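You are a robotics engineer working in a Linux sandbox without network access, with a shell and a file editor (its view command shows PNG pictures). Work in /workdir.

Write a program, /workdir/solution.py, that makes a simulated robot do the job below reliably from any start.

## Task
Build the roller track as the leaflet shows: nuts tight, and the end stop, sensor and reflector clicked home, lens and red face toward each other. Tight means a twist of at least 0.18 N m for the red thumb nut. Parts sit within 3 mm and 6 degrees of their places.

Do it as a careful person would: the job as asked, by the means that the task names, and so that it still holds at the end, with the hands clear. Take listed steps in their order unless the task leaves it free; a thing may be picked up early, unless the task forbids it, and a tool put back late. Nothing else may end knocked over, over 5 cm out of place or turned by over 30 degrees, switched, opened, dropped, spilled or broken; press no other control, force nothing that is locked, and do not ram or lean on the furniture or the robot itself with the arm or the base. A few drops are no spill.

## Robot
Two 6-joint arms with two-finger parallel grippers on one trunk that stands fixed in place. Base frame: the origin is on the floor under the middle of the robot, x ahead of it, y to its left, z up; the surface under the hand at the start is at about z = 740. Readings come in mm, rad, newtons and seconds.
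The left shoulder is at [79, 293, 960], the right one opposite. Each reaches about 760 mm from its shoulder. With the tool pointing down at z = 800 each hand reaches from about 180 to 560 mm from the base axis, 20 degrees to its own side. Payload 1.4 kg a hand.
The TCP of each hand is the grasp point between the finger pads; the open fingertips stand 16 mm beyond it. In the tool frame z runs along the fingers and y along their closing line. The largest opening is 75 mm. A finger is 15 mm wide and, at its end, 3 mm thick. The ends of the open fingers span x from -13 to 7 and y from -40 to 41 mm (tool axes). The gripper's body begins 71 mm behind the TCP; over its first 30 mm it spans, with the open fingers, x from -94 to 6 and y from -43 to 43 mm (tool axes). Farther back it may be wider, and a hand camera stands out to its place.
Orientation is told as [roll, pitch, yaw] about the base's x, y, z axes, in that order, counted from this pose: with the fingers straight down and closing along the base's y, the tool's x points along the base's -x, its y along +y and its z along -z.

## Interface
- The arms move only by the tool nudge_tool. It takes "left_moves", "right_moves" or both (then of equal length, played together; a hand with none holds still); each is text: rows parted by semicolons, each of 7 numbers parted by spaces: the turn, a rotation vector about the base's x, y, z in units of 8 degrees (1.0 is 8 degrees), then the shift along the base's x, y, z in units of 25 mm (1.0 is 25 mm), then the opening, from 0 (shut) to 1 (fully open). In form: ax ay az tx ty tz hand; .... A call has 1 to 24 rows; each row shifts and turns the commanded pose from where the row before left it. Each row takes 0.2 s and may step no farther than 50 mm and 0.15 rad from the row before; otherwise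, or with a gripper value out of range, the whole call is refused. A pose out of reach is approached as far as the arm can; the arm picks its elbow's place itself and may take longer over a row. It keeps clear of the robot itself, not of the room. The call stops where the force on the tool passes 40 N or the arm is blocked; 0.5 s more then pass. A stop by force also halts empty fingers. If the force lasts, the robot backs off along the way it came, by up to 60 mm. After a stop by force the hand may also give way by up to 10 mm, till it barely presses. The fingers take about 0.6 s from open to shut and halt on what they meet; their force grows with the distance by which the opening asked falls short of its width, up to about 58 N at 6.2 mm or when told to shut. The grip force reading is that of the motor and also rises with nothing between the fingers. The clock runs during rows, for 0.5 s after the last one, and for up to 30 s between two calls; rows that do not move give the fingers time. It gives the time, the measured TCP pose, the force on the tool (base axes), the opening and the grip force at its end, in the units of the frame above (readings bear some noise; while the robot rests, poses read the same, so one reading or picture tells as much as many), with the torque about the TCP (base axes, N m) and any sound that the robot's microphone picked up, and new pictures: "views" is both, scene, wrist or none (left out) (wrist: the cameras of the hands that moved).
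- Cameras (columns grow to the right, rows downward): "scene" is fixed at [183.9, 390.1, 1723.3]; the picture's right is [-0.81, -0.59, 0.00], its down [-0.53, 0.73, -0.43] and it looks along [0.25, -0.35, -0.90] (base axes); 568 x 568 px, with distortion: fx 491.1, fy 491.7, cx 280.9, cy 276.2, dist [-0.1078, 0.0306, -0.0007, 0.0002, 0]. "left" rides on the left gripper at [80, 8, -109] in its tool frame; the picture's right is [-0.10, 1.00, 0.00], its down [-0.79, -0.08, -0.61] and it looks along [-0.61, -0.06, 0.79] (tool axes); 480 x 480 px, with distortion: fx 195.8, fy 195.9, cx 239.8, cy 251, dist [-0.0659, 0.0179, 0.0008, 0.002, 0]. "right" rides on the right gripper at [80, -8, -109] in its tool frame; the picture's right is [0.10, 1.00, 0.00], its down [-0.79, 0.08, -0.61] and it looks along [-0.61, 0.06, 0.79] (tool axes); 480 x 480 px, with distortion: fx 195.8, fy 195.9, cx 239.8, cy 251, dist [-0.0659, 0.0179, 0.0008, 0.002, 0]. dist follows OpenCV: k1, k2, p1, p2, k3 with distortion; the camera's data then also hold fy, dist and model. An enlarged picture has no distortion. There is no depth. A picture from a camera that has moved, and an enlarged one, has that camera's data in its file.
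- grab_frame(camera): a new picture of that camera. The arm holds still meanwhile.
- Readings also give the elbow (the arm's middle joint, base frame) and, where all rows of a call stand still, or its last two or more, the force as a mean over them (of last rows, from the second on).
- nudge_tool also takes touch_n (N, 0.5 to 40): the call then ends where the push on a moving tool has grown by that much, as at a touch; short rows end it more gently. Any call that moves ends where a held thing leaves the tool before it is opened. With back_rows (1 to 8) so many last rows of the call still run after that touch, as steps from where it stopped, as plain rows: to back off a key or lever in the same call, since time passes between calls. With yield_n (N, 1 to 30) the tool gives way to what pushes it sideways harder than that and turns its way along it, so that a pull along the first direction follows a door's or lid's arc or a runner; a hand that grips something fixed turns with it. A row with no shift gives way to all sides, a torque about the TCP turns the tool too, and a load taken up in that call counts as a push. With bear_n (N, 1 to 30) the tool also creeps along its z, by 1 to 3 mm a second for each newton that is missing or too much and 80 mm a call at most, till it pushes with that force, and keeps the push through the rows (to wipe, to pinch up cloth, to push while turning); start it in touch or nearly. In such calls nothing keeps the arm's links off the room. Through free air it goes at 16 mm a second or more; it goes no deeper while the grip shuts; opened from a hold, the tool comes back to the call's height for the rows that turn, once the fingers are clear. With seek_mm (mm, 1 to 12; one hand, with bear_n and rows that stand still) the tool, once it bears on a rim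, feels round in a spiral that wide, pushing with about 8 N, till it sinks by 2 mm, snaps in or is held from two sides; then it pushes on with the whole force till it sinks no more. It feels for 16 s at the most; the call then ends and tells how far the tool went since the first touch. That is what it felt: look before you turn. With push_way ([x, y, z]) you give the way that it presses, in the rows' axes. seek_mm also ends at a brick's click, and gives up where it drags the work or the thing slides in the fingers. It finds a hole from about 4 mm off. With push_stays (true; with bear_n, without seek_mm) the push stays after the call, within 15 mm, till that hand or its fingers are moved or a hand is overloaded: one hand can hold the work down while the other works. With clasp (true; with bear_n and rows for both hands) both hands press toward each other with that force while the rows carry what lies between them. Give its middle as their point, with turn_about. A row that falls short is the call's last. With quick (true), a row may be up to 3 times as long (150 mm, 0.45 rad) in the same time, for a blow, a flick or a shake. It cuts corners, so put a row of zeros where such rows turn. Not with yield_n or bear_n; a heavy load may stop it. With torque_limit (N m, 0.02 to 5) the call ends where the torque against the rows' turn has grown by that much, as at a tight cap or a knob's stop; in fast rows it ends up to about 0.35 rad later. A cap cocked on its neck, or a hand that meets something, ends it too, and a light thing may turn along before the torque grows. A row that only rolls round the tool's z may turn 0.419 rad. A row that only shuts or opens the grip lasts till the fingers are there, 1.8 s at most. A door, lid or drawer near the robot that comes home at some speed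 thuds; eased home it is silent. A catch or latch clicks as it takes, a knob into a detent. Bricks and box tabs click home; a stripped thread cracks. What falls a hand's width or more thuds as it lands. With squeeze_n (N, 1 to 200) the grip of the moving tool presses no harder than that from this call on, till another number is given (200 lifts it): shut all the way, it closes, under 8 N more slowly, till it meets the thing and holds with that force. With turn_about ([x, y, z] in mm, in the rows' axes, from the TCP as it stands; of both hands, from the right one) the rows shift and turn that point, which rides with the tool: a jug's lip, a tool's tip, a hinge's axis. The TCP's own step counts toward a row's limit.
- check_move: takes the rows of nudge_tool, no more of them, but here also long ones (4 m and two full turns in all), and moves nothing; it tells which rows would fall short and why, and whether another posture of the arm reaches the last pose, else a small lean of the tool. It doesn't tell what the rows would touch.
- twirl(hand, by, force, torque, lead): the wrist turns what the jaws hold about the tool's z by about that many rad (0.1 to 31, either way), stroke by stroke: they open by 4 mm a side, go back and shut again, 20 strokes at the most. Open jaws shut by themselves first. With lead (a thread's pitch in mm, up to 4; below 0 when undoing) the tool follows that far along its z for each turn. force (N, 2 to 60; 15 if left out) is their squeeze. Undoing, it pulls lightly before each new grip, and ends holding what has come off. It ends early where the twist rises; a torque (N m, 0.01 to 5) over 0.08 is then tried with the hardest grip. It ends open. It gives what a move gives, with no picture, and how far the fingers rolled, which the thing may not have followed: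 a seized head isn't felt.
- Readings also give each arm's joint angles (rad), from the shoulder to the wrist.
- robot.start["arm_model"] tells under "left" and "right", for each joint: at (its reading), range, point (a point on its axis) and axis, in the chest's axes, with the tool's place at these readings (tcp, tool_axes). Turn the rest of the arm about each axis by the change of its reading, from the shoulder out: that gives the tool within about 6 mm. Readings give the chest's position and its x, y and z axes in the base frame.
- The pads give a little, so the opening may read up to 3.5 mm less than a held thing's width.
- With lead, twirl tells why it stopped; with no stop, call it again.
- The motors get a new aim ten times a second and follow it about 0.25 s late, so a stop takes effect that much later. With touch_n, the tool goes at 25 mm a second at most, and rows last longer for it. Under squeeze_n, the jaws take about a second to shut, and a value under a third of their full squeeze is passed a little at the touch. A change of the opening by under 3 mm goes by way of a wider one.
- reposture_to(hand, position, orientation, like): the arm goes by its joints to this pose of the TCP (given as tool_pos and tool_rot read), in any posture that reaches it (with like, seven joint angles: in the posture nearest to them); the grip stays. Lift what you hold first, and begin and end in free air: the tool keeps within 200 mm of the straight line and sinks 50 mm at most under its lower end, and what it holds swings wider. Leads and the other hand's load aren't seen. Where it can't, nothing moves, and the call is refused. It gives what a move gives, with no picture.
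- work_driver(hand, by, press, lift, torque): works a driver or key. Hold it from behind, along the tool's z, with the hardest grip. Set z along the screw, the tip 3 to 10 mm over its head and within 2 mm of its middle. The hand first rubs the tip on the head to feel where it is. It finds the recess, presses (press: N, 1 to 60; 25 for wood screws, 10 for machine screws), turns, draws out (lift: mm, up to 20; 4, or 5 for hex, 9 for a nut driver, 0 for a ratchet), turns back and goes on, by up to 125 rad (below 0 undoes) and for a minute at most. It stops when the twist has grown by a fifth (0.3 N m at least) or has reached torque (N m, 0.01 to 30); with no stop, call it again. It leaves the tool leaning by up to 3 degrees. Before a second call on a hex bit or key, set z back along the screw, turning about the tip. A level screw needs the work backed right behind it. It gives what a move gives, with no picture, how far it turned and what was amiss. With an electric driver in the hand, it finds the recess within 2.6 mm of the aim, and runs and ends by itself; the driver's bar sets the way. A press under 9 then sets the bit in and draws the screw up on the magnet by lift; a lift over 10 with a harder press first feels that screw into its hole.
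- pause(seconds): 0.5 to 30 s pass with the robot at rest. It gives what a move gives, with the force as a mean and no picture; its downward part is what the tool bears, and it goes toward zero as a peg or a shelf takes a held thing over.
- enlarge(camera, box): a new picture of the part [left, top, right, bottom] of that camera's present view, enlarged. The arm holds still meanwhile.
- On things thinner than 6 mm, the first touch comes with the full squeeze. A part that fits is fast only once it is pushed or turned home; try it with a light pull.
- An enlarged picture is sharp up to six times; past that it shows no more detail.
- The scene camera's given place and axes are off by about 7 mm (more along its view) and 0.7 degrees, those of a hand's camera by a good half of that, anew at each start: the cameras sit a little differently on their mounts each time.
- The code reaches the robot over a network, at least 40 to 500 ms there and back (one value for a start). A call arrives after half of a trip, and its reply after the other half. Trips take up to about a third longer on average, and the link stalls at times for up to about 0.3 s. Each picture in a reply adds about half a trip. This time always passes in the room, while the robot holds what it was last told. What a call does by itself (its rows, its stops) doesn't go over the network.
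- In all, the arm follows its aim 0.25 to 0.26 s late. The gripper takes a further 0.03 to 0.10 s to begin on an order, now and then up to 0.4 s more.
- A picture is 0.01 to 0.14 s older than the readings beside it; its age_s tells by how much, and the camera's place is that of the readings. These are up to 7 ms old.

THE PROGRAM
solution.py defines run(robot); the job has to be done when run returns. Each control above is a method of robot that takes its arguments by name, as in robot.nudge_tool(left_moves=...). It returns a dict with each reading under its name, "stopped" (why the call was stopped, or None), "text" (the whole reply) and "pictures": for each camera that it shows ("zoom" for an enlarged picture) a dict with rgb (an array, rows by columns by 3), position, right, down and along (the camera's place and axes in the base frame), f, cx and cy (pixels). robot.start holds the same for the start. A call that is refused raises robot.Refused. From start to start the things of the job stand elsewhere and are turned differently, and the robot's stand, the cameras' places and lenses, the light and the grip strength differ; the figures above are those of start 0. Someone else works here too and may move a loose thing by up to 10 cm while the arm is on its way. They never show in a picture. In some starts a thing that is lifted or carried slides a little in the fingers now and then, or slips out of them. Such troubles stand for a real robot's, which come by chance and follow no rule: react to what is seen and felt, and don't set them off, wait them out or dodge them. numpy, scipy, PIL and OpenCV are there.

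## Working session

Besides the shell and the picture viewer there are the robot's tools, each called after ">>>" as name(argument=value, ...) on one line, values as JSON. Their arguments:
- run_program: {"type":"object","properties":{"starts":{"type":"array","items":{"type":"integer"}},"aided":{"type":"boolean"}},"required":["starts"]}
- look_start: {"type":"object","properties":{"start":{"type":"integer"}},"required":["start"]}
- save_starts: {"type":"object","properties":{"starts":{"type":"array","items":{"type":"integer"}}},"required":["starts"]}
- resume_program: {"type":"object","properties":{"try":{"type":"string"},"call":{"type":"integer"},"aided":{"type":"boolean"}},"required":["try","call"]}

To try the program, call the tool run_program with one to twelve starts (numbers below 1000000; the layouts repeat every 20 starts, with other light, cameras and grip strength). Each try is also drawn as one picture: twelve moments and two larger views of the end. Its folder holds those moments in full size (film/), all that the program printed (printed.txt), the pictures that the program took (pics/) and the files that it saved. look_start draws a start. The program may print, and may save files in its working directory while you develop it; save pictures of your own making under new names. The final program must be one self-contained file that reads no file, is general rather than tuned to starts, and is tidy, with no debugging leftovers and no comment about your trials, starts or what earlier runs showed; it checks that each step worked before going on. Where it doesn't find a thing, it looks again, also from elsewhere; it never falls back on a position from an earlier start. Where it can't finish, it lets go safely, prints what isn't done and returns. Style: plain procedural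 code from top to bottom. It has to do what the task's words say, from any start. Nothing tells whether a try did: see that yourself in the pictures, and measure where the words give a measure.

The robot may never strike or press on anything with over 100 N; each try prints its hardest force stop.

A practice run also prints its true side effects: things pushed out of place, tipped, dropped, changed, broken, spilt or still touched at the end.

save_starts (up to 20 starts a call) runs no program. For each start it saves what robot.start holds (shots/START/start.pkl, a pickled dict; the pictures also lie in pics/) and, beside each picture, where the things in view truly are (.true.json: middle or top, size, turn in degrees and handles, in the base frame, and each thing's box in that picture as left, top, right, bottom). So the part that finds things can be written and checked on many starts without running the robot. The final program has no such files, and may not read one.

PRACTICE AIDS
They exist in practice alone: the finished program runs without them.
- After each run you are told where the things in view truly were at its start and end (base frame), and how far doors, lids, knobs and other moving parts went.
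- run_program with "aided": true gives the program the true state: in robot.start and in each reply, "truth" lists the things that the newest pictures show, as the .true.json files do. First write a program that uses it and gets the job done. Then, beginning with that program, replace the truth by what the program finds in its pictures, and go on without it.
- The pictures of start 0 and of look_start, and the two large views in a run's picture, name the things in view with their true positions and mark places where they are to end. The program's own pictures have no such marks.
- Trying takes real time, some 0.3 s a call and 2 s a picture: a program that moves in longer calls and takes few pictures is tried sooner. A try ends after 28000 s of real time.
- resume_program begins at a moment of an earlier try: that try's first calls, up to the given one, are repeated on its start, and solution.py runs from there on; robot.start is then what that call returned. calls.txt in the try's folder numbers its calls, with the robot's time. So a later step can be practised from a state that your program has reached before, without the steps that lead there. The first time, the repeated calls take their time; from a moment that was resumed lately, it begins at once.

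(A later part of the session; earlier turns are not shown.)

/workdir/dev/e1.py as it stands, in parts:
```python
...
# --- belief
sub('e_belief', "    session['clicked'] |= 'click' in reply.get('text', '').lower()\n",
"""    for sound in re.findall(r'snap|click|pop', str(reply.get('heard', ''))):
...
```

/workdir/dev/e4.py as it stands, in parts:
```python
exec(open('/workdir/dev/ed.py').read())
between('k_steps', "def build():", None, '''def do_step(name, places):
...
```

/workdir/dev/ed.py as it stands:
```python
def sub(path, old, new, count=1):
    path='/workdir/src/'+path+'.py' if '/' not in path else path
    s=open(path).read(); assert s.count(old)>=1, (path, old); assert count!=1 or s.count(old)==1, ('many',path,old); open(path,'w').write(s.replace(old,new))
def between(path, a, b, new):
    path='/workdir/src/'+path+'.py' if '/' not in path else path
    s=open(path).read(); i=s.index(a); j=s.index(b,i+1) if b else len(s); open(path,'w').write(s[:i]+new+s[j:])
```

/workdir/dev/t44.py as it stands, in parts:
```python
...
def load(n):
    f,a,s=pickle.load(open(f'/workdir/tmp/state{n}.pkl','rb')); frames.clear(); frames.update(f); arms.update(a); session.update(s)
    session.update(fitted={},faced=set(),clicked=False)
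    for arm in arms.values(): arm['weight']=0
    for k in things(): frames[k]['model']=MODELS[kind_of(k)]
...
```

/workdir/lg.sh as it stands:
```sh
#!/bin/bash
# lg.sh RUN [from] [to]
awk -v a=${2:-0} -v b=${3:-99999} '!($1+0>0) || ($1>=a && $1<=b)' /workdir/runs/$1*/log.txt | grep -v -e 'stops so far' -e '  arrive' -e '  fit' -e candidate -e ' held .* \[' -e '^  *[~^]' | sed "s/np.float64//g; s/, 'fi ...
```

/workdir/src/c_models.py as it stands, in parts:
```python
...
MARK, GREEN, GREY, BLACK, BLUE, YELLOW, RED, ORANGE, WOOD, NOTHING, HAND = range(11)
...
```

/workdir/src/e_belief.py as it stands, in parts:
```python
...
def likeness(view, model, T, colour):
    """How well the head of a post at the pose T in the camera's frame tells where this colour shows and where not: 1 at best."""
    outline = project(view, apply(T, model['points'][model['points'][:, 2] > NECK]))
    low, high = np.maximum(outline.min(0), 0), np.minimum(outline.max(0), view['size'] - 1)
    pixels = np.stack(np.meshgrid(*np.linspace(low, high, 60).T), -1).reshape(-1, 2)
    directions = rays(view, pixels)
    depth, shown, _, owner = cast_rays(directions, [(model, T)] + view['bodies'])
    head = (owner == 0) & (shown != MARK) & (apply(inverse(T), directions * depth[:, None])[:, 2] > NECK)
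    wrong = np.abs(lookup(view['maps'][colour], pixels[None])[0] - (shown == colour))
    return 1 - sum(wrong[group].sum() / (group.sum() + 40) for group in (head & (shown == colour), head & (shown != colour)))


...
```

View /workdir/tmp/a.png

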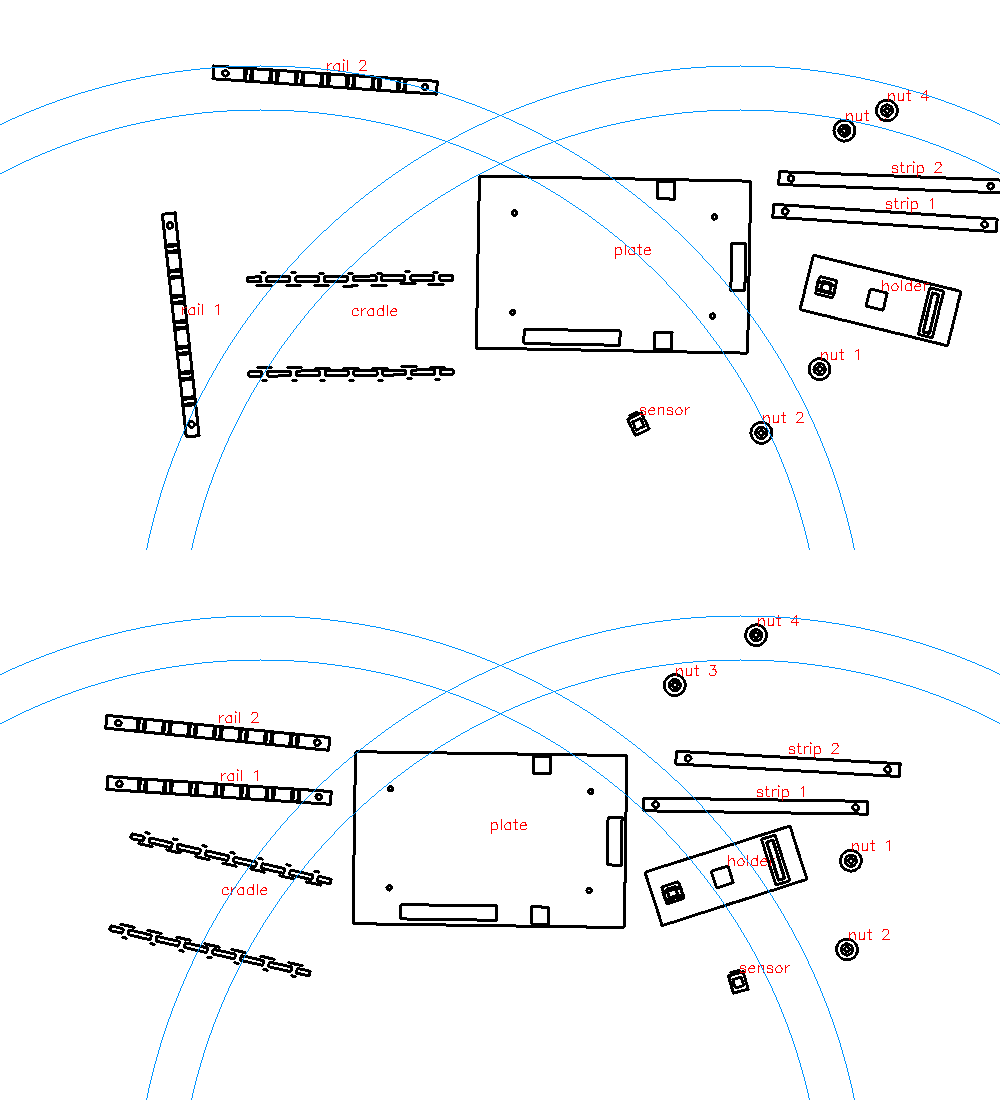

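```bash
cd /workdir && grep -h " landed " runs/032_*/log.txt | awk '{print $4,$5,$6,$7,$8,$9}' | tr -d '[],' | awk '{if($2 ~ /^[0-9]$/) print $1,$5; else print $1,$4}' | sort | awk '{a[$1]=a[$1]" "$2} END{for(k in a) print k,a[k]}'; grep -h " width " runs/03[12]_*/log.txt | awk '{print $4,$NF}' | sort | uniq | awk '{a[$1]=a[$1]" "$2} END{for(k in a) print k,a[k]}'; W=150 ./lg.sh 032_start46 | grep -A14 "take.*sensor" | head -40; python - <<'E'
import json,glob
for f in glob.glob('/workdir/shots/7/pics/*scene.true.json'):
    for t in json.load(open(f))['things']: print(t['name'],t['centre'],end='; ')
E
```

```text
strip  -0.53 -0.56 1.61
nut  -0.15 -0.26 -0.4 -0.55 -0.67 -0.87 -0.87 -1.02 -1.16 -3.67 -5.06 0.03 0.33 0.44 0.59 0.8 0.9 1.18
rail  -0.04 -0.07 -0.2 -0.38 -0.48 -0.81 -1.37 0.34 0.44 0.45 0.59 1.02 1.08 1.35
sensor  -0.16 0.72 0.83 1.13 16.24 2.6
orange  16.6 16.7 16.8 16.9
strip  0.0 14.7 14.8 14.9 15.0 15.1 15.2 15.4
reflector  10.4 22.9 23.0 23.1 23.2 23.3
nut  23.5 23.6 23.7 23.8 23.9 24.0 24.1 24.2 24.3 24.4 24.5
rail  0.0 15.5 15.6 15.7 15.8 16.0 24.7 24.8 24.9 25.0 25.1
steel  16.6 16.7 16.8 16.9 17.0
sensor  18.9 19.0 19.1 19.2 21.8 22.0 22.1 22.3 22.4
stop  7.0 7.1 7.2
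1073 1730.5 take right sensor {pitch: 72, width: 20, opening: 37.75, loose: 34} [797.75, -291.87, 740.96] 0.83
1077 1743.0 facing sensor 210 [1.08, 1.08, 0.67, 1.06, 1.06, 1.0, 1.06, 1.1, 0.69, 1.05, 1.05, 0.95]
1084 1752.7 CALL reposture_to {hand: right, position: [790.3689092931886, -290.86581348156824, 806.4492706738454], like: [-0.06892614099525528, 1.4764
1085 1754.2 miss sensor [-2.12, -0.36, -0.77, -0.01, 0.01, 0.01]
1086 1755.4 width sensor 22.0
1088 1757.5 park sensor [590.0, -360.0, 740.77] 0.0
1093 1768.9 CALL reposture_to {hand: right, position: [580.07886009421, -349.4795223753911, 819.9169644594551], like: [-0.1483178941167878, 0.81627687
1094 1771.2 landed sensor [5.78, -1.5, 16.24, -0.01, -0.03, 0.0]
1115 1807.0 take right sensor {pitch: 0, width: 20, opening: 34.0, loose: 34} [478.73, -346.65, 735.57] 0.0
1118 1811.6 facing sensor 180 [-0.03, -0.03, -0.31, -0.12, -0.15, -0.17, 0.08, -0.06, -0.14, -0.13, -0.14, -0.28]
1121 1815.1 facing sensor 300 [-0.34, -0.18, -0.15, -0.28, -0.29, -0.38, -0.21, -0.37, -0.28, -0.3, -0.02, -0.45]
1121 1815.1 TROUBLE the sensor cannot be made out
1123 1819.6 take right sensor {pitch: 0, width: 20, opening: 34.0, loose: 34} [461.69, -346.61, 731.52] 0.0
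1126 1821.2 facing sensor 180 [-0.07, -0.06, -0.26, -0.2, -0.1, -0.22, 0.06, -0.01, -0.27, -0.12, -0.05, -0.37]
1129 1824.8 facing sensor 300 [-0.09, -0.12, -0.14, -0.27, -0.29, -0.31, 0.03, -0.38, -0.28, -0.29, 0.05, -0.09]
1129 1824.8 TROUBLE the sensor cannot be made out
1131 1829.5 take right sensor {pitch: 0, width: 20, opening: 34.0, loose: 34} [462.58, -346.8, 730.29] 0.0
1134 1831.2 facing sensor 210 [-0.07, -0.06, -0.18, -0.11, -0.1, -0.2, 0.05, 0.06, -0.13, -0.12, -0.15, -0.33]
1137 1834.4 facing sensor 180 [-0.09, -0.12, -0.16, -0.26, -0.25, -0.3, 0.03, -0.07, -0.29, -0.29, -0.02, -0.39]
1137 1834.4 TROUBLE the sensor cannot be made out
1139 1839.1 take right sensor {pitch: 0, width: 20, opening: 34.0, loose: 34} [463.26, -347.13, 729.15] 0.0
1142 1840.9 facing sensor 180 [-0.06, -0.06, -0.24, -0.11, -0.1, -0.19, 0.06, -0.11, -0.12, -0.1, -0.12, -0.19]
1145 1844.4 facing sensor 300 [-0.1, -0.13, -0.18, -0.26, -0.27, -0.22, 0.02, -0.12, -0.27, -0.28, 0.02, -0.4]
1145 1844.4 TROUBLE the sensor cannot be made out
1147 1849.2 take right sensor {pitch: 0, width: 20, opening: 34.0, loose: 34} [463.68, -346.52, 728.03] 0.01
1150 1850.8 facing sensor 210 [-0.07, -0.06, -0.23, -0.11, -0.08, -0.12, 0.06, 0.06, -0.13, -0.1, -0.14, -0.19]
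1153 1853.9 facing sensor 180 [-0.09, -0.14, -0.18, -0.24, -0.24, -0.2, 0.03, -0.14, -0.27, -0.21, -0.01, -0.38]
1153 1853.9 TROUBLE the sensor cannot be made out
1155 1858.5 take right sensor {pitch: 0, width: 20, opening: 34.0, loose: 34} [464.61, -346.42, 726.92] 0.01
1158 1860.2 facing sensor 180 [-0.07, -0.06, -0.21, -0.1, -0.11, -0.06, 0.06, -0.07, -0.11, -0.1, -0.12, -0.16]
1161 1863.8 facing sensor 180 [-0.13, -0.27, -0.2, -0.25, -0.25, -0.23, 0.11, -0.08, -0.27, -0.27, -0.06, -0.37]
1161 1863.8 TROUBLE the sensor cannot be made out
1163 1868.6 take right sensor {pitch: 0, width: 20, opening: 34.0, loose: 34} [463.65, -346.52, 725.96] 0.01
1166 1870.3 facing sensor 210 [-0.06, -0.06, -0.25, -0.09, -0.11, -0.1, 0.06, 0.06, -0.12, -0.1, -0.2, -0.16]
1169 1873.9 facing sensor 180 [-0.1, -0.13, -0.19, -0.24, -0.24, -0.28, 0.01, -0.14, -0.28, -0.26, -0.07, -0.35]
1169 1873.9 TROUBLE the sensor cannot be made out
1169 1873.9 GIVEUP sensor the sensor cannot be made out
1172 1882.0 take right reflector {pitch: 0, width: 10.7, opening: 24.7, loose: 24.7} [426.96, -306.42, 746.91] 0.0
1175 1885.8 facing reflector 30 [1.03, 1.04, 0.46, 0.47, 0.55, 0.47, 0.2, 0.22, 0.12, 0.13, 0.12, 0.23]
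1178 1891.3 miss reflector [0.93, 0.82, 0.11, -0.0, -0.0, -0.0]
notched rail [500.0, 407.0, 757.0]; guide strip [648.0, -468.0, 746.0]; notched rail [810.0, 236.0, 757.0]; guide strip [693.0, -475.0, 746.0]; steel roller [504.0, 231.0, 760.0]; steel roller [501.0, 303.0, 760.0]; steel roller [509.0, 88.0, 760.0]; steel roller [505.0, 195.0, 760.0]; orange roller [508.0, 123.0, 760.0]; steel roller [506.0, 160.0, 760.0]; orange roller [502.0, 267.0, 760.0]; red thumb nut [783.0, -470.0, 747.0]; red thumb nut [459.0, -390.0, 747.0]; red thumb nut [378.0, -319.0, 747.0]; red thumb nut [757.0, -418.0, 747.0]; end stop [531.0, -528.0, 776.0]; 
```

```bash
cd /workdir && W=190 ./lg.sh 032_start54 | grep -B7 -A2 "TROUBLE" | cut -c1-190 | head -50; echo; W=190 ./lg.sh 032_start56 | grep -B5 -A3 "TROUBLE" | head -20; echo;  W=190 ./lg.sh 032_start57 | grep -B4 -A1 "missed" | head -20; echo; W=250 ./lg.sh 032_start45 | grep -B4 -A1 "TROUBLE" | head -20
```

```text
 942 1483.8 turned nut 2 225.0 0.07 6.589893929425102 24.2 [-0.8, -0.39, -2.21, -0.0, 0.01, -0.0]
 947 1493.9 turned nut 2 450.0 0.05 6.027041439493928 24.2 [-0.91, 0.42, -0.36, 0.0, 0.01, 0.01]
 952 1503.8 turned nut 2 675.0 0.09 5.4275477245709 24.2 [-0.64, 0.41, -0.36, 0.0, 0.01, 0.01]
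 957 1513.8 turned nut 2 900.0 0.04 5.154679543855082 24.2 [-0.08, 0.7, 0.23, 0.01, 0.01, 0.0]
 962 1524.0 turned nut 2 1125.0 0.07 4.6315947199663015 24.2 [-0.09, 0.28, -0.55, 0.0, 0.01, 0.01]
 967 1534.0 turned nut 2 1350.0 0.02 4.196256959066432 24.2 [-0.4, 0.88, -0.4, 0.0, 0.01, 0.0]
 972 1544.1 turned nut 2 1575.0 0.04 3.4487521254777675 24.2 [-0.13, 0.76, 0.14, -0.0, 0.01, 0.01]
 975 1549.1 TROUBLE the nut 2 does not run down the stud
 977 1552.7 tighten nut 2 right 154.0904539545706 -70.90954604542941
 982 1561.0 turned nut 2 1800.0 0.07 2.341740868574675 23.9 [0.25, 0.01, -2.76, 0.0, 0.01, 0.0]
--
1038 1639.3 pressed stop [[0.14, 0.25, 0.62], [0.39, 0.25, 0.56]] 4
1041 1641.1 home stop 6 [[0.17, 0.23, 0.47], [0.41, 0.23, 0.54]] [6.9, 2.3, 8.0] True
1045 1646.4 FITTED stop True [[-0.72, 0.5, -1.39], [-0.49, 0.5, -1.07]]
1045 1646.4 CHECKPOINT stop fitted resume at 1044
1045 1646.4 STEP stop took 48
1045 1646.4 take right sensor {pitch: 0, width: 20, opening: 34.0, loose: 34} [368.44, -349.37, 738.9] 0.0
1049 1656.7 facing sensor 150 [0.46, 0.46, 0.08, 0.3, 0.55, 0.99, 0.92, 0.92, 0.51, 0.53, 0.28, 0.5]
1049 1656.7 TROUBLE the sensor faces another way
1049 1656.7 take right sensor {pitch: 10, width: 22.8, opening: 36.8, loose: 36.8} [368.44, -349.53, 738.83] 0.04
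1054 1668.8 miss sensor [0.04, 0.94, 0.03, -0.0, -0.0, -0.0]
--
1104 1740.6 line reflector 16.5 [[1.54, -1.76, -4.34]]
1109 1744.8 line reflector 16.5 [[-0.7, -0.32, 2.16]]
1112 1747.9 pressed reflector [[-0.0, -0.06, -1.5]] 0
1115 1749.9 home reflector 6 [[-0.38, -0.06, 1.9]] [6.9, 6.4, 5.2] False
1118 1751.9 home reflector 10 [[-0.59, -0.09, -1.42]] [5.7, 5.8, 11.0] False
1121 1753.9 home reflector 15 [[-0.49, -0.15, -1.64]] [5.3, 5.5, 13.2] False
1124 1756.0 home reflector 20 [[-1.18, -0.15, 0.16]] [4.1, 2.8, 17.8] False
1125 1758.5 TROUBLE the arm did not get there: stopped in row 2 (right hand): the arm was blocked; the commanded pose is now the measured one
1131 1768.6 lookout left [536.22, 165.92, 890.97] [0.0, 305.97, 123.62]
1133 1774.2 CHECKPOINT reflector held resume at 1132

 786 1384.6 CHECKPOINT nut 3 on resume at 784
 786 1384.6 tighten nut 3 right 141.10854334288408 -78.89145665711591
 792 1401.1 CALL reposture_to {hand: right, position: [484.777462666861, -59.64409865170404, 819.3367469751829], like: [0.5083533281390415, 1.1493063155783343, 0.0, 0.678337947602643, 1.4845
 794 1403.6 CALL reposture_to {hand: right, position: [479.65117985451343, -62.401319786886035, 802.1810363709465], like: [0.5083533281390415, 1.1493063155783343, 0.0, 0.7486548762562911, 1.
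 796 1406.2 CALL reposture_to {hand: right, position: [477.5831563751009, -63.64020842766553, 795.7486873574808], like: [0.5083533281390415, 1.1493063155783343, 0.0, 0.7751561115647909, 1.41
 797 1407.6 TROUBLE the fingers missed the nut 3
 799 1411.0 tighten nut 3 right 138.6345352936988 -76.36546470630118
 805 1422.3 turned nut 3 215.0 0.07 6.209058921881251 24.0 [1.5, 0.8, -0.18, -0.01, -0.01, 0.01]
 812 1436.9 turned nut 3 430.0 0.06 6.168865446947507 23.7 [0.92, -0.2, -1.81, -0.01, -0.01, 0.01]

 576  824.3 CALL reposture_to {hand: right, position: [607.3334347229955, -449.1017303117552, 748.6494724378035], like: [-0.22493161490061495, 1.184320031482203, 0.0, 0.9252386053768462, 0.7
 578  826.3 CALL reposture_to {hand: right, position: [606.6285067660982, -448.940665627358, 746.9386852570713], like: [-0.22493161490061495, 1.184320031482203, 0.0, 0.9321211705903039, 0.76
 578  826.3 miss strip 2 [-0.53, -6.54, -5.71, 0.03, 0.0, -0.01]
 579  827.5 width strip 2 0.0
 582  830.2 TROUBLE the fingers missed the strip 2
 584  833.4 drag right strip 2 [631.56, -426.14, 737.45] [-0.95, 0.33, -0.0] 20 25.999999999999996 0.06

1031 1637.4 CHECKPOINT stop fitted resume at 1030
1031 1637.4 STEP stop took 53
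1031 1637.4 take right sensor {pitch: 0, width: 20, opening: 34.0, loose: 34} [449.68, -385.2, 741.95] 0.0
1035 1647.1 facing sensor 60 [0.37, 0.18, 1.02, 1.02, 1.02, 0.35, 0.7, 0.24, 0.68, 0.68, 0.68, 0.33]
1035 1647.1 TROUBLE the sensor faces another way
1035 1647.1 take right sensor {pitch: 0, width: 22.8, opening: 36.8, loose: 36.8} [447.36, -386.84, 742.49] 0.89
--
1063 1694.3 line sensor 16.5 [[-4.8, 0.7, -2.05]]
1068 1698.8 line sensor 16.5 [[0.7, 0.51, 2.75]]
1071 1702.3 pressed sensor [[1.31, -4.84, 6.62]] 0
1074 1708.1 CALL nudge_tool {right_moves: 3} -> None | right hand out of reach, approached as far as the arm can: row 1 (row 1: the arm would meet the other arm; short by 17.0 mm and 0.07 rad) [right hand out of reach, approached as far as the arm ca
1074 1708.1 TROUBLE the arm did not get there: out of reach, approached as far as the arm can: row 1
1077 1712.2 CALL reposture_to {hand: right, position: [354.93091104592105, -34.62438410494693, 878.5203082406222], like: [0.8509276792518039, 0.7598912219592533, 0.0, 1.2150375427727005, 1.2695812012328673, 1.6758891123392279, -0.7353100179421084], o
```

```bash
cd /workdir && python - <<'E'
import pickle,glob
for run in sorted(glob.glob('runs/032_*')):
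    rec=pickle.load(open(run+'/rec.pkl','rb'))
    print(run[-2:],[(c,k[:5],r['heard']) for c,k,kw,r in rec if r.get('heard')])
E
W=170 ./lg.sh 032_start54 1095 1160 | grep -v CALL; grep -h "FITTED \(stop\|sens\|refl\)" runs/032_*/log.txt | cut -c13-120
```

```text
44 []
45 [(1025, 'nudge', 'snap'), (1096, 'nudge', 'snap'), (1129, 'nudge', 'snap')]
46 [(1067, 'nudge', 'snap'), (1203, 'nudge', 'snap')]
48 [(1001, 'nudge', 'snap'), (1037, 'nudge', 'snap'), (1072, 'nudge', 'snap')]
49 [(668, 'nudge', 'snap'), (697, 'nudge', 'snap'), (746, 'nudge', 'snap')]
52 []
53 [(1060, 'nudge', 'snap'), (1093, 'nudge', 'snap'), (1127, 'nudge', 'snap')]
54 [(1036, 'nudge', 'snap'), (1071, 'nudge', 'snap'), (1127, 'nudge', 'pop'), (1159, 'nudge', 'snap')]
55 [(1075, 'nudge', 'snap'), (1108, 'nudge', 'snap'), (1153, 'nudge', 'snap')]
56 [(1043, 'nudge', 'snap'), (1074, 'nudge', 'snap'), (1123, 'nudge', 'snap')]
57 []
59 [(1013, 'nudge', 'snap'), (1042, 'nudge', 'snap'), (1071, 'nudge', 'snap')]
1099 1734.8 line reflector 16.5 [[1.41, 1.13, -7.65]]
1104 1740.6 line reflector 16.5 [[1.54, -1.76, -4.34]]
1109 1744.8 line reflector 16.5 [[-0.7, -0.32, 2.16]]
1112 1747.9 pressed reflector [[-0.0, -0.06, -1.5]] 0
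1115 1749.9 home reflector 6 [[-0.38, -0.06, 1.9]] [6.9, 6.4, 5.2] False
1118 1751.9 home reflector 10 [[-0.59, -0.09, -1.42]] [5.7, 5.8, 11.0] False
1121 1753.9 home reflector 15 [[-0.49, -0.15, -1.64]] [5.3, 5.5, 13.2] False
1124 1756.0 home reflector 20 [[-1.18, -0.15, 0.16]] [4.1, 2.8, 17.8] False
1125 1758.5 TROUBLE the arm did not get there: stopped in row 2 (right hand): the arm was blocked; the commanded pose is now the measured one
1131 1768.6 lookout left [536.22, 165.92, 890.97] [0.0, 305.97, 123.62]
1133 1774.2 CHECKPOINT reflector held resume at 1132
1137 1778.0 line reflector 16.5 [[1.41, -7.73, 0.75]]
1142 1782.4 line reflector 16.5 [[2.61, 0.94, -4.0]]
1148 1788.9 line reflector 16.5 [[2.05, -1.51, 0.41]]
1151 1790.8 line reflector 16.5 [[-0.28, -0.68, -0.98]]
1154 1793.6 pressed reflector [[-0.81, -0.79, 9.25]] 0
1155 1797.8 rubbed reflector [[-0.64, 1.5, 10.04]] 4
1158 1799.3 pressed reflector [[-0.84, -0.62, 8.61]] 4
FITTED stop True [[-0.62, 0.33, -1.27], [-0.48, 0.33, -1.01]]
FITTED sensor True [[-0.19, -0.43, -0.07]]
FITTED reflector True [[-0.99, 0.11, -0.99]]
FITTED stop True [[-0.1, 0.56, -0.85], [-0.08, 0.56, -0.46]]
FITTED reflector True [[-0.26, 0.42, 0.37]]
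FITTED stop True [[-0.79, 0.33, -1.46], [-0.58, 0.33, -1.29]]
FITTED sensor True [[-0.17, -0.19, -0.08]]
FITTED reflector True [[-0.05, 0.59, -0.12]]
FITTED stop True [[-0.82, 0.59, -1.65], [-0.52, 0.59, -1.49]]
FITTED sensor True [[-0.15, -0.2, 0.08]]
FITTED reflector True [[-0.39, -0.51, 0.02]]
FITTED stop True [[-0.65, 0.33, -1.28], [-0.57, 0.33, -1.2]]
FITTED sensor True [[-0.18, -0.01, 0.0]]
FITTED reflector True [[0.01, 0.96, -0.06]]
FITTED stop True [[-0.72, 0.5, -1.39], [-0.49, 0.5, -1.07]]
FITTED sensor True [[-0.35, 0.07, -0.22]]
FITTED reflector True [[-0.53, -0.13, -0.72]]
FITTED stop True [[0.18, -0.04, -0.08], [0.13, -0.04, -0.04]]
FITTED sensor True [[-0.25, -0.4, -0.33]]
FITTED reflector True [[-0.47, -0.27, -0.42]]
FITTED stop True [[-0.81, 0.85, -1.67], [-0.58, 0.85, -1.45]]
FITTED sensor True [[-0.06, -0.15, 0.28]]
FITTED reflector True [[0.08, -0.22, 0.45]]
FITTED stop True [[-0.63, 0.42, -1.39], [-0.53, 0.42, -1.28]]
FITTED sensor True [[-0.21, -0.17, -0.19]]
FITTED reflector True [[0.18, 0.62, -0.11]]
```

```bash
cd /workdir && python - <<'E'
import pickle,glob
rec=pickle.load(open('runs/032_start54/rec.pkl','rb'))
for c,k,kw,r in rec:
    if 1108<=c<=1116 or 1125<=c<=1128: print(c,k,r.get('time_s'),r.get('right_tool_pos'),r.get('right_wrist_force'),[l[:100] for l in r['text'].split('\n') if not l.startswith(('left_','right_','chest','time_s'))][:3])
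E
grep -n "^ *111[0-2]\|^ *1109" runs/032_start54/log.txt | cut -c1-160; grep -h -A1 "pressed \(stop\|sens\|refl\)" runs/032_*/log.txt | grep pressed | cut -c13-100 | head -50
```

```text
1108 grab_frame None None None ['taken']
1109 enlarge None None None ['5.84 times; it has an f, cx and cy of its own']
1110 nudge_tool 1747.9 [524.8, 8.2, 825.0] [-5.5, -4.1, 2.4] ["right joints allow a turn about the tool's z of: [1.396, -2.793]"]
1111 grab_frame None None None ['taken']
1112 enlarge None None None ['5.80 times; it has an f, cx and cy of its own']
1113 nudge_tool 1749.9 [525.4, 7.0, 824.0] [6.9, 6.4, 5.2] ["right joints allow a turn about the tool's z of: [1.396, -2.793]"]
1114 grab_frame None None None ['taken']
1115 enlarge None None None ['5.80 times; it has an f, cx and cy of its own']
1116 nudge_tool 1751.9 [524.9, 6.8, 822.7] [5.7, 5.8, 11.0] ["right joints allow a turn about the tool's z of: [1.396, -2.793]"]
1125 nudge_tool 1758.5 [526.3, 6.7, 823.5] [2.7, 2.3, 4.7] ["right joints allow a turn about the tool's z of: [1.396, -2.793]", 'stops so far: 1', 'stopped in row 2 (right hand): the arm was blocked; the commanded pose is now the measured one']
1126 nudge_tool 1759.6 [526.4, 6.7, 824.2] [-3.2, -2.4, -0.3] ["right joints allow a turn about the tool's z of: [1.396, -2.793]", 'stops so far: 1']
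1127 nudge_tool 1761.6 [522.3, 4.3, 849.4] [0.3, 0.5, -2.6] ["right joints allow a turn about the tool's z of: [1.396, -2.793]", 'heard: pop', 'stops so far: 1']
1128 reposture_to 1762.5 [525.4, 6.5, 856.6] [1.3, 0.8, -0.7] ['stops so far: 1']
2529:1109 1744.8   fit plate ov461 share 0.75 sup 0.72 n 107 surprise 2.5 slack 4
2530:1109 1744.8   fit rail 1 ov461 share 0.38 sup 0.36 n 58 surprise 2.6 slack 0
2531:1109 1744.8   fit rail 2 ov461 share 0.00 sup 0.00 n 0 surprise 0.0 slack 0
2532:1109 1744.8   fit strip 1 ov461 share 0.85 sup 0.34 n 87 surprise 15.1 slack 0
2533:1109 1744.8   fit strip 2 ov461 share 0.00 sup 0.00 n 0 surprise 0.0 slack 0
2534:1109 1744.8   fit reflector ov461 share 0.97 sup 0.63 n 97 surprise 26.9 slack 0
2535:1109 1744.8 line reflector 16.5 [[-0.7, -0.32, 2.16]]
2536:1110 1747.9   arrive r push move [  0.  -0. -12.] off [-0.9   0.75 -6.02] dq [  2   7  10 -14   1   1] F [-5.5 -4.1  2.4]
2537:1111 1747.9   fit plate ov462 share 1.00 sup 1.00 n 49 surprise 2.2 slack 0
2538:1111 1747.9   fit rail 1 ov462 share 0.90 sup 0.79 n 88 surprise 2.0 slack 0
2539:1111 1747.9   fit rail 2 ov462 share 0.00 sup 0.00 n 0 surprise 0.0 slack 0
2540:1111 1747.9   fit strip 1 ov462 share 1.00 sup 1.00 n 122 surprise 3.1 slack 0
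2541:1111 1747.9   fit strip 2 ov462 share 0.00 sup 0.00 n 0 surprise 0.0 slack 0
2542:1111 1747.9   fit reflector ov462 share 0.85 sup 0.78 n 27 surprise 2.4 slack 4
2543:1111 1747.9 held reflector [32.12  0.05 61.52] [179.   24.5  -1.9]
2544:1112 1747.9   fit plate ov463 share 0.76 sup 0.49 n 140 surprise 4.2 slack 0
2545:1112 1747.9   fit rail 1 ov463 share 0.38 sup 0.31 n 71 surprise 0.9 slack 0
2546:1112 1747.9   fit rail 2 ov463 share 0.00 sup 0.00 n 0 surprise 0.0 slack 0
2547:1112 1747.9   fit strip 1 ov463 share 0.85 sup 0.43 n 91 surprise 16.0 slack 0
2548:1112 1747.9   fit strip 2 ov463 share 0.00 sup 0.00 n 0 surprise 0.0 slack 0
2549:1112 1747.9   fit reflector ov463 share 0.87 sup 0.66 n 77 surprise 18.2 slack 0
2550:1112 1747.9 pressed reflector [[-0.0, -0.06, -1.5]] 0
pressed stop [[0.63, -0.45, 5.07], [0.62, -0.45, 5.22]] 0
pressed sensor [[1.31, -4.84, 6.62]] 0
pressed sensor [[2.03, -1.32, -1.19]] 0
pressed reflector [[0.36, -0.23, 2.57]] 0
pressed stop [[0.73, 0.03, 2.05], [0.07, 0.03, 2.07]] 0
pressed reflector [[-0.29, 0.14, 0.56]] 0
pressed stop [[0.55, -0.02, 2.07], [0.64, -0.02, 1.9]] 0
pressed sensor [[0.42, 0.02, 2.07]] 0
pressed reflector [[0.69, -0.71, -0.1]] 0
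pressed stop [[0.42, -0.24, 1.29], [0.48, -0.24, 1.31]] 0
pressed sensor [[0.8, 0.8, 2.48]] 0
pressed reflector [[3.0, -3.77, 10.28]] 0
pressed reflector [[0.68, -0.09, -0.95]] 4
pressed stop [[0.8, 0.27, 2.23], [0.86, 0.27, 2.08]] 0
pressed sensor [[0.41, 0.32, 2.01]] 0
pressed reflector [[0.22, 0.44, 1.37]] 0
pressed stop [[-1.06, 1.54, 10.45], [-0.91, 1.54, 10.94]] 0
pressed stop [[0.14, 0.25, 0.62], [0.39, 0.25, 0.56]] 4
pressed sensor [[-2.97, -0.8, 2.46]] 0
pressed reflector [[-0.0, -0.06, -1.5]] 0
pressed reflector [[-0.81, -0.79, 9.25]] 0
pressed reflector [[-0.84, -0.62, 8.61]] 4
pressed stop [[-0.05, -0.5, 1.16], [-0.07, -0.5, 0.91]] 0
pressed sensor [[-0.63, -0.76, 2.96]] 0
pressed reflector [[2.08, -3.87, 17.63]] 0
pressed reflector [[-1.7, -0.32, 2.44]] 4
pressed stop [[0.55, 0.7, 7.7], [0.5, 0.7, 8.21]] 0
pressed sensor [[0.67, 0.44, 4.86]] 0
pressed reflector [[0.33, -0.33, 3.24]] 0
pressed stop [[0.09, -0.28, 1.91], [0.05, -0.28, 1.92]] 0
pressed sensor [[0.05, -0.09, 3.12]] 0
pressed reflector [[0.3, -0.25, -0.37]] 0
```

```bash
cd /workdir && cat dev/t69.py; head -30 dev/t67.py; cat dev/t63.py
```

```text
exec(open('/workdir/dev/ph.py').read())
for r,c,name,pic,cast,fs in pickle.load(open('/workdir/tmp/facing.pkl','rb')):
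    view=make_view(pic,cast); view['bodies']=[]; sc=[]
    for g,sp,oth,f in fs[:12]:
        oth=[(MODELS[k] if isinstance(k,str) else k,T.astype(float)) for k,T in oth]
        fit=fit_model(view,MODELS[name],g,sp.astype(float),oth); sc.append(likeness(view,MODELS[name],fit['pose'],YELLOW if name=='sensor' else RED)+.2*fit['share'])
    sc=np.array(sc); t=np.arange(0,360,30); b=t[sc.argmax()]
    print(r,c,name,b,'margin %.2f'%(sc.max()-sc[np.cos(np.radians(t-b))<.1].max()),sc)
# collect the zoom views used for facing, with the fitted poses
exec(open('/workdir/dev/ph.py').read())
cases=[]
for run in sorted(glob.glob('/workdir/runs/029_*')+glob.glob('/workdir/runs/03[1-9]_*')):
    if not os.path.exists(run+'/fits.pkl'): continue
    calls=[(int(l.split()[0]),l.split()[3]) for l in open(run+'/log.txt') if ' facing ' in l]
    if not calls: continue
    fits=pickle.load(open(run+'/fits.pkl','rb')); pm=picmap(run)
    for c,name in calls:
        fs=[f for f in fits if f[0]==c and f[3]==name]
        pic=loadpic(run,pm[min(pm,key=lambda k:abs(k-c))])
        cases.append((run[-11:],c,name,pic,fs[0][2],[(f[4],f[5],f[6],f[7]) for f in fs]))
pickle.dump(cases,open('/workdir/tmp/facing.pkl','wb'))
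ims=[]
for r,c,name,pic,cast,fs in cases:
    if name=='sensor':
        im=cv2.resize(pic['rgb'][...,::-1],(320,320)); cv2.putText(im,r+' %d'%c,(4,16),0,0.5,(0,0,255),1); ims.append(im)
tile(ims,4,'/workdir/tmp/a.png'); print(len(cases))
# dry run with lookouts
__name__='x'
exec(open('/workdir/dev/t44.py').read())
def setq(hand,T): arms[hand]['read']=joints_for(hand,T)-arms[hand]['offsets']; arms[hand]['wobble']=np.zeros(6)
def follow(paths,*a,**k): pass
def look(*a): pass
def note(kind,*a):
    if kind=='lookout':
        e=a[2]; MSG.append('| %s az %.0f dip %.0f r %.0f at %s'%(a[0][0],np.degrees(np.arctan2(e[1],e[0])),np.degrees(np.arcsin(e[2]/np.linalg.norm(e))),np.linalg.norm(e),a[1].round()))
for n in map(int,sys.argv[1:]):
    load(n); MSG.clear()
    try: bring_plate()
    except Trouble as e: setpose('plate',plate_goal())
    print('L',n,'plate',where('plate')[:2,3].round())
    for kind,places in leaflet():
        name=next_part(kind,places[0]); points,entry,_=ENTRIES[kind]
        try:
            hand=fetch(name,places,entry+10); grip=arms[hand]['grip']; MSG.clear()
            frames[name].update(parent=hand,pose=inverse(grip['held']))
            place=min(places,key=lambda p:strain(hand,where('plate')@p@grip['held'])); MSG.append(name+' -> '+desc(hand,grip,where('plate')@place))
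            setq(hand,raised(hand,tool_for(hand,where('plate')@place,entry),22)); setq(other(hand),rest_pose(other(hand)))
            e=where(hand+' camera')[:3,3]-(where('plate')@place)[:3,3]-(entry+22)*UP; MSG.append('own az %.0f dip %.0f'%(np.degrees(np.arctan2(e[1],e[0])),np.degrees(np.arcsin(e[2]/np.linalg.norm(e)))))
            t=time.time(); post_lookout(hand,shift(0,0,entry)@where('plate')@place,points); MSG.append('%.1fs'%(time.time()-t)); arms[hand]['holds']=None
        except Trouble as e: MSG.append('!!!'+str(e)); place=places[0]
        frames[name].update(parent='plate',pose=place); session['fitted'][name]=place
        print('    ',' '.join(MSG))
```

```bash
cd /workdir && python dev/t67.py && python dev/t69.py | grep sensor | cut -c1-45 > tmp/o0.txt && python - <<'E'
exec(open('dev/ed.py').read())
sub('e_belief',"head = (owner == 0) & (shown != MARK) & (apply","head = (owner == 0) & (apply")
E
python dev/t69.py | grep sensor | awk '{print $4,$5,$6}' > tmp/o1.txt; paste tmp/o0.txt tmp/o1.txt
```

```text
50
029_start11 26 sensor 210 margin 0.34 [0.69 0	210 margin 0.29
/029_start7 26 sensor 0 margin 0.33 [1.03 1.0	30 margin 0.27
/029_start7 30 sensor 30 margin 0.33 [1.01 1.	30 margin 0.25
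031_start20 1015 sensor 300 margin 0.35 [0.2 	300 margin 0.30
031_start21 25 sensor 0 margin 0.34 [1.02 1.0	0 margin 0.30
031_start21 28 sensor 30 margin 0.40 [0.93 1.	30 margin 0.47
031_start22 25 sensor 0 margin 0.34 [1.04 1.0	30 margin 0.27
031_start23 1058 sensor 240 margin 0.00 [1.03	240 margin 0.03
031_start31 25 sensor 150 margin 0.35 [0.69 0	180 margin 0.28
031_start36 495 sensor 0 margin 0.17 [1.   0.	0 margin 0.28
032_start45 1035 sensor 60 margin 0.32 [0.37 	120 margin 0.24
032_start46 1077 sensor 210 margin 0.01 [1.08	30 margin 0.03
032_start46 1118 sensor 180 margin 0.11 [-0.0	180 margin 0.37
032_start46 1121 sensor 300 margin 0.13 [-0.3	180 margin 0.19
032_start46 1126 sensor 180 margin 0.11 [-0.0	180 margin 0.39
032_start46 1129 sensor 300 margin 0.01 [-0.0	180 margin 0.44
032_start46 1134 sensor 210 margin 0.12 [-0.0	210 margin 0.33
032_start46 1137 sensor 180 margin 0.05 [-0.0	180 margin 0.46
032_start46 1142 sensor 180 margin 0.12 [-0.0	180 margin 0.35
032_start46 1145 sensor 180 margin 0.02 [-0.1	180 margin 0.45
032_start46 1150 sensor 180 margin 0.12 [-0.0	180 margin 0.36
032_start46 1153 sensor 180 margin 0.04 [-0.0	180 margin 0.45
032_start46 1158 sensor 180 margin 0.12 [-0.0	180 margin 0.35
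032_start46 1161 sensor 180 margin 0.18 [-0.1	180 margin 0.28
032_start46 1166 sensor 210 margin 0.12 [-0.0	210 margin 0.34
032_start46 1169 sensor 180 margin 0.09 [-0.1	180 margin 0.46
032_start48 1011 sensor 0 margin 0.30 [1.   1	0 margin 0.45
032_start49 25 sensor 30 margin 0.29 [1.   1.	30 margin 0.46
032_start52 25 sensor 210 margin 0.33 [0.67 0	210 margin 0.24
032_start53 1070 sensor 150 margin 0.42 [0.49	180 margin 0.36
032_start54 1049 sensor 150 margin 0.42 [0.46	150 margin 0.33
032_start55 25 sensor 0 margin 0.29 [0.97 0.9	30 margin 0.20
032_start56 474 sensor 0 margin 0.15 [0.99 0.	0 margin 0.21
032_start57 25 sensor 150 margin 0.33 [0.69 0	150 margin 0.23
032_start59 1023 sensor 30 margin 0.30 [0.95 	30 margin 0.33
```

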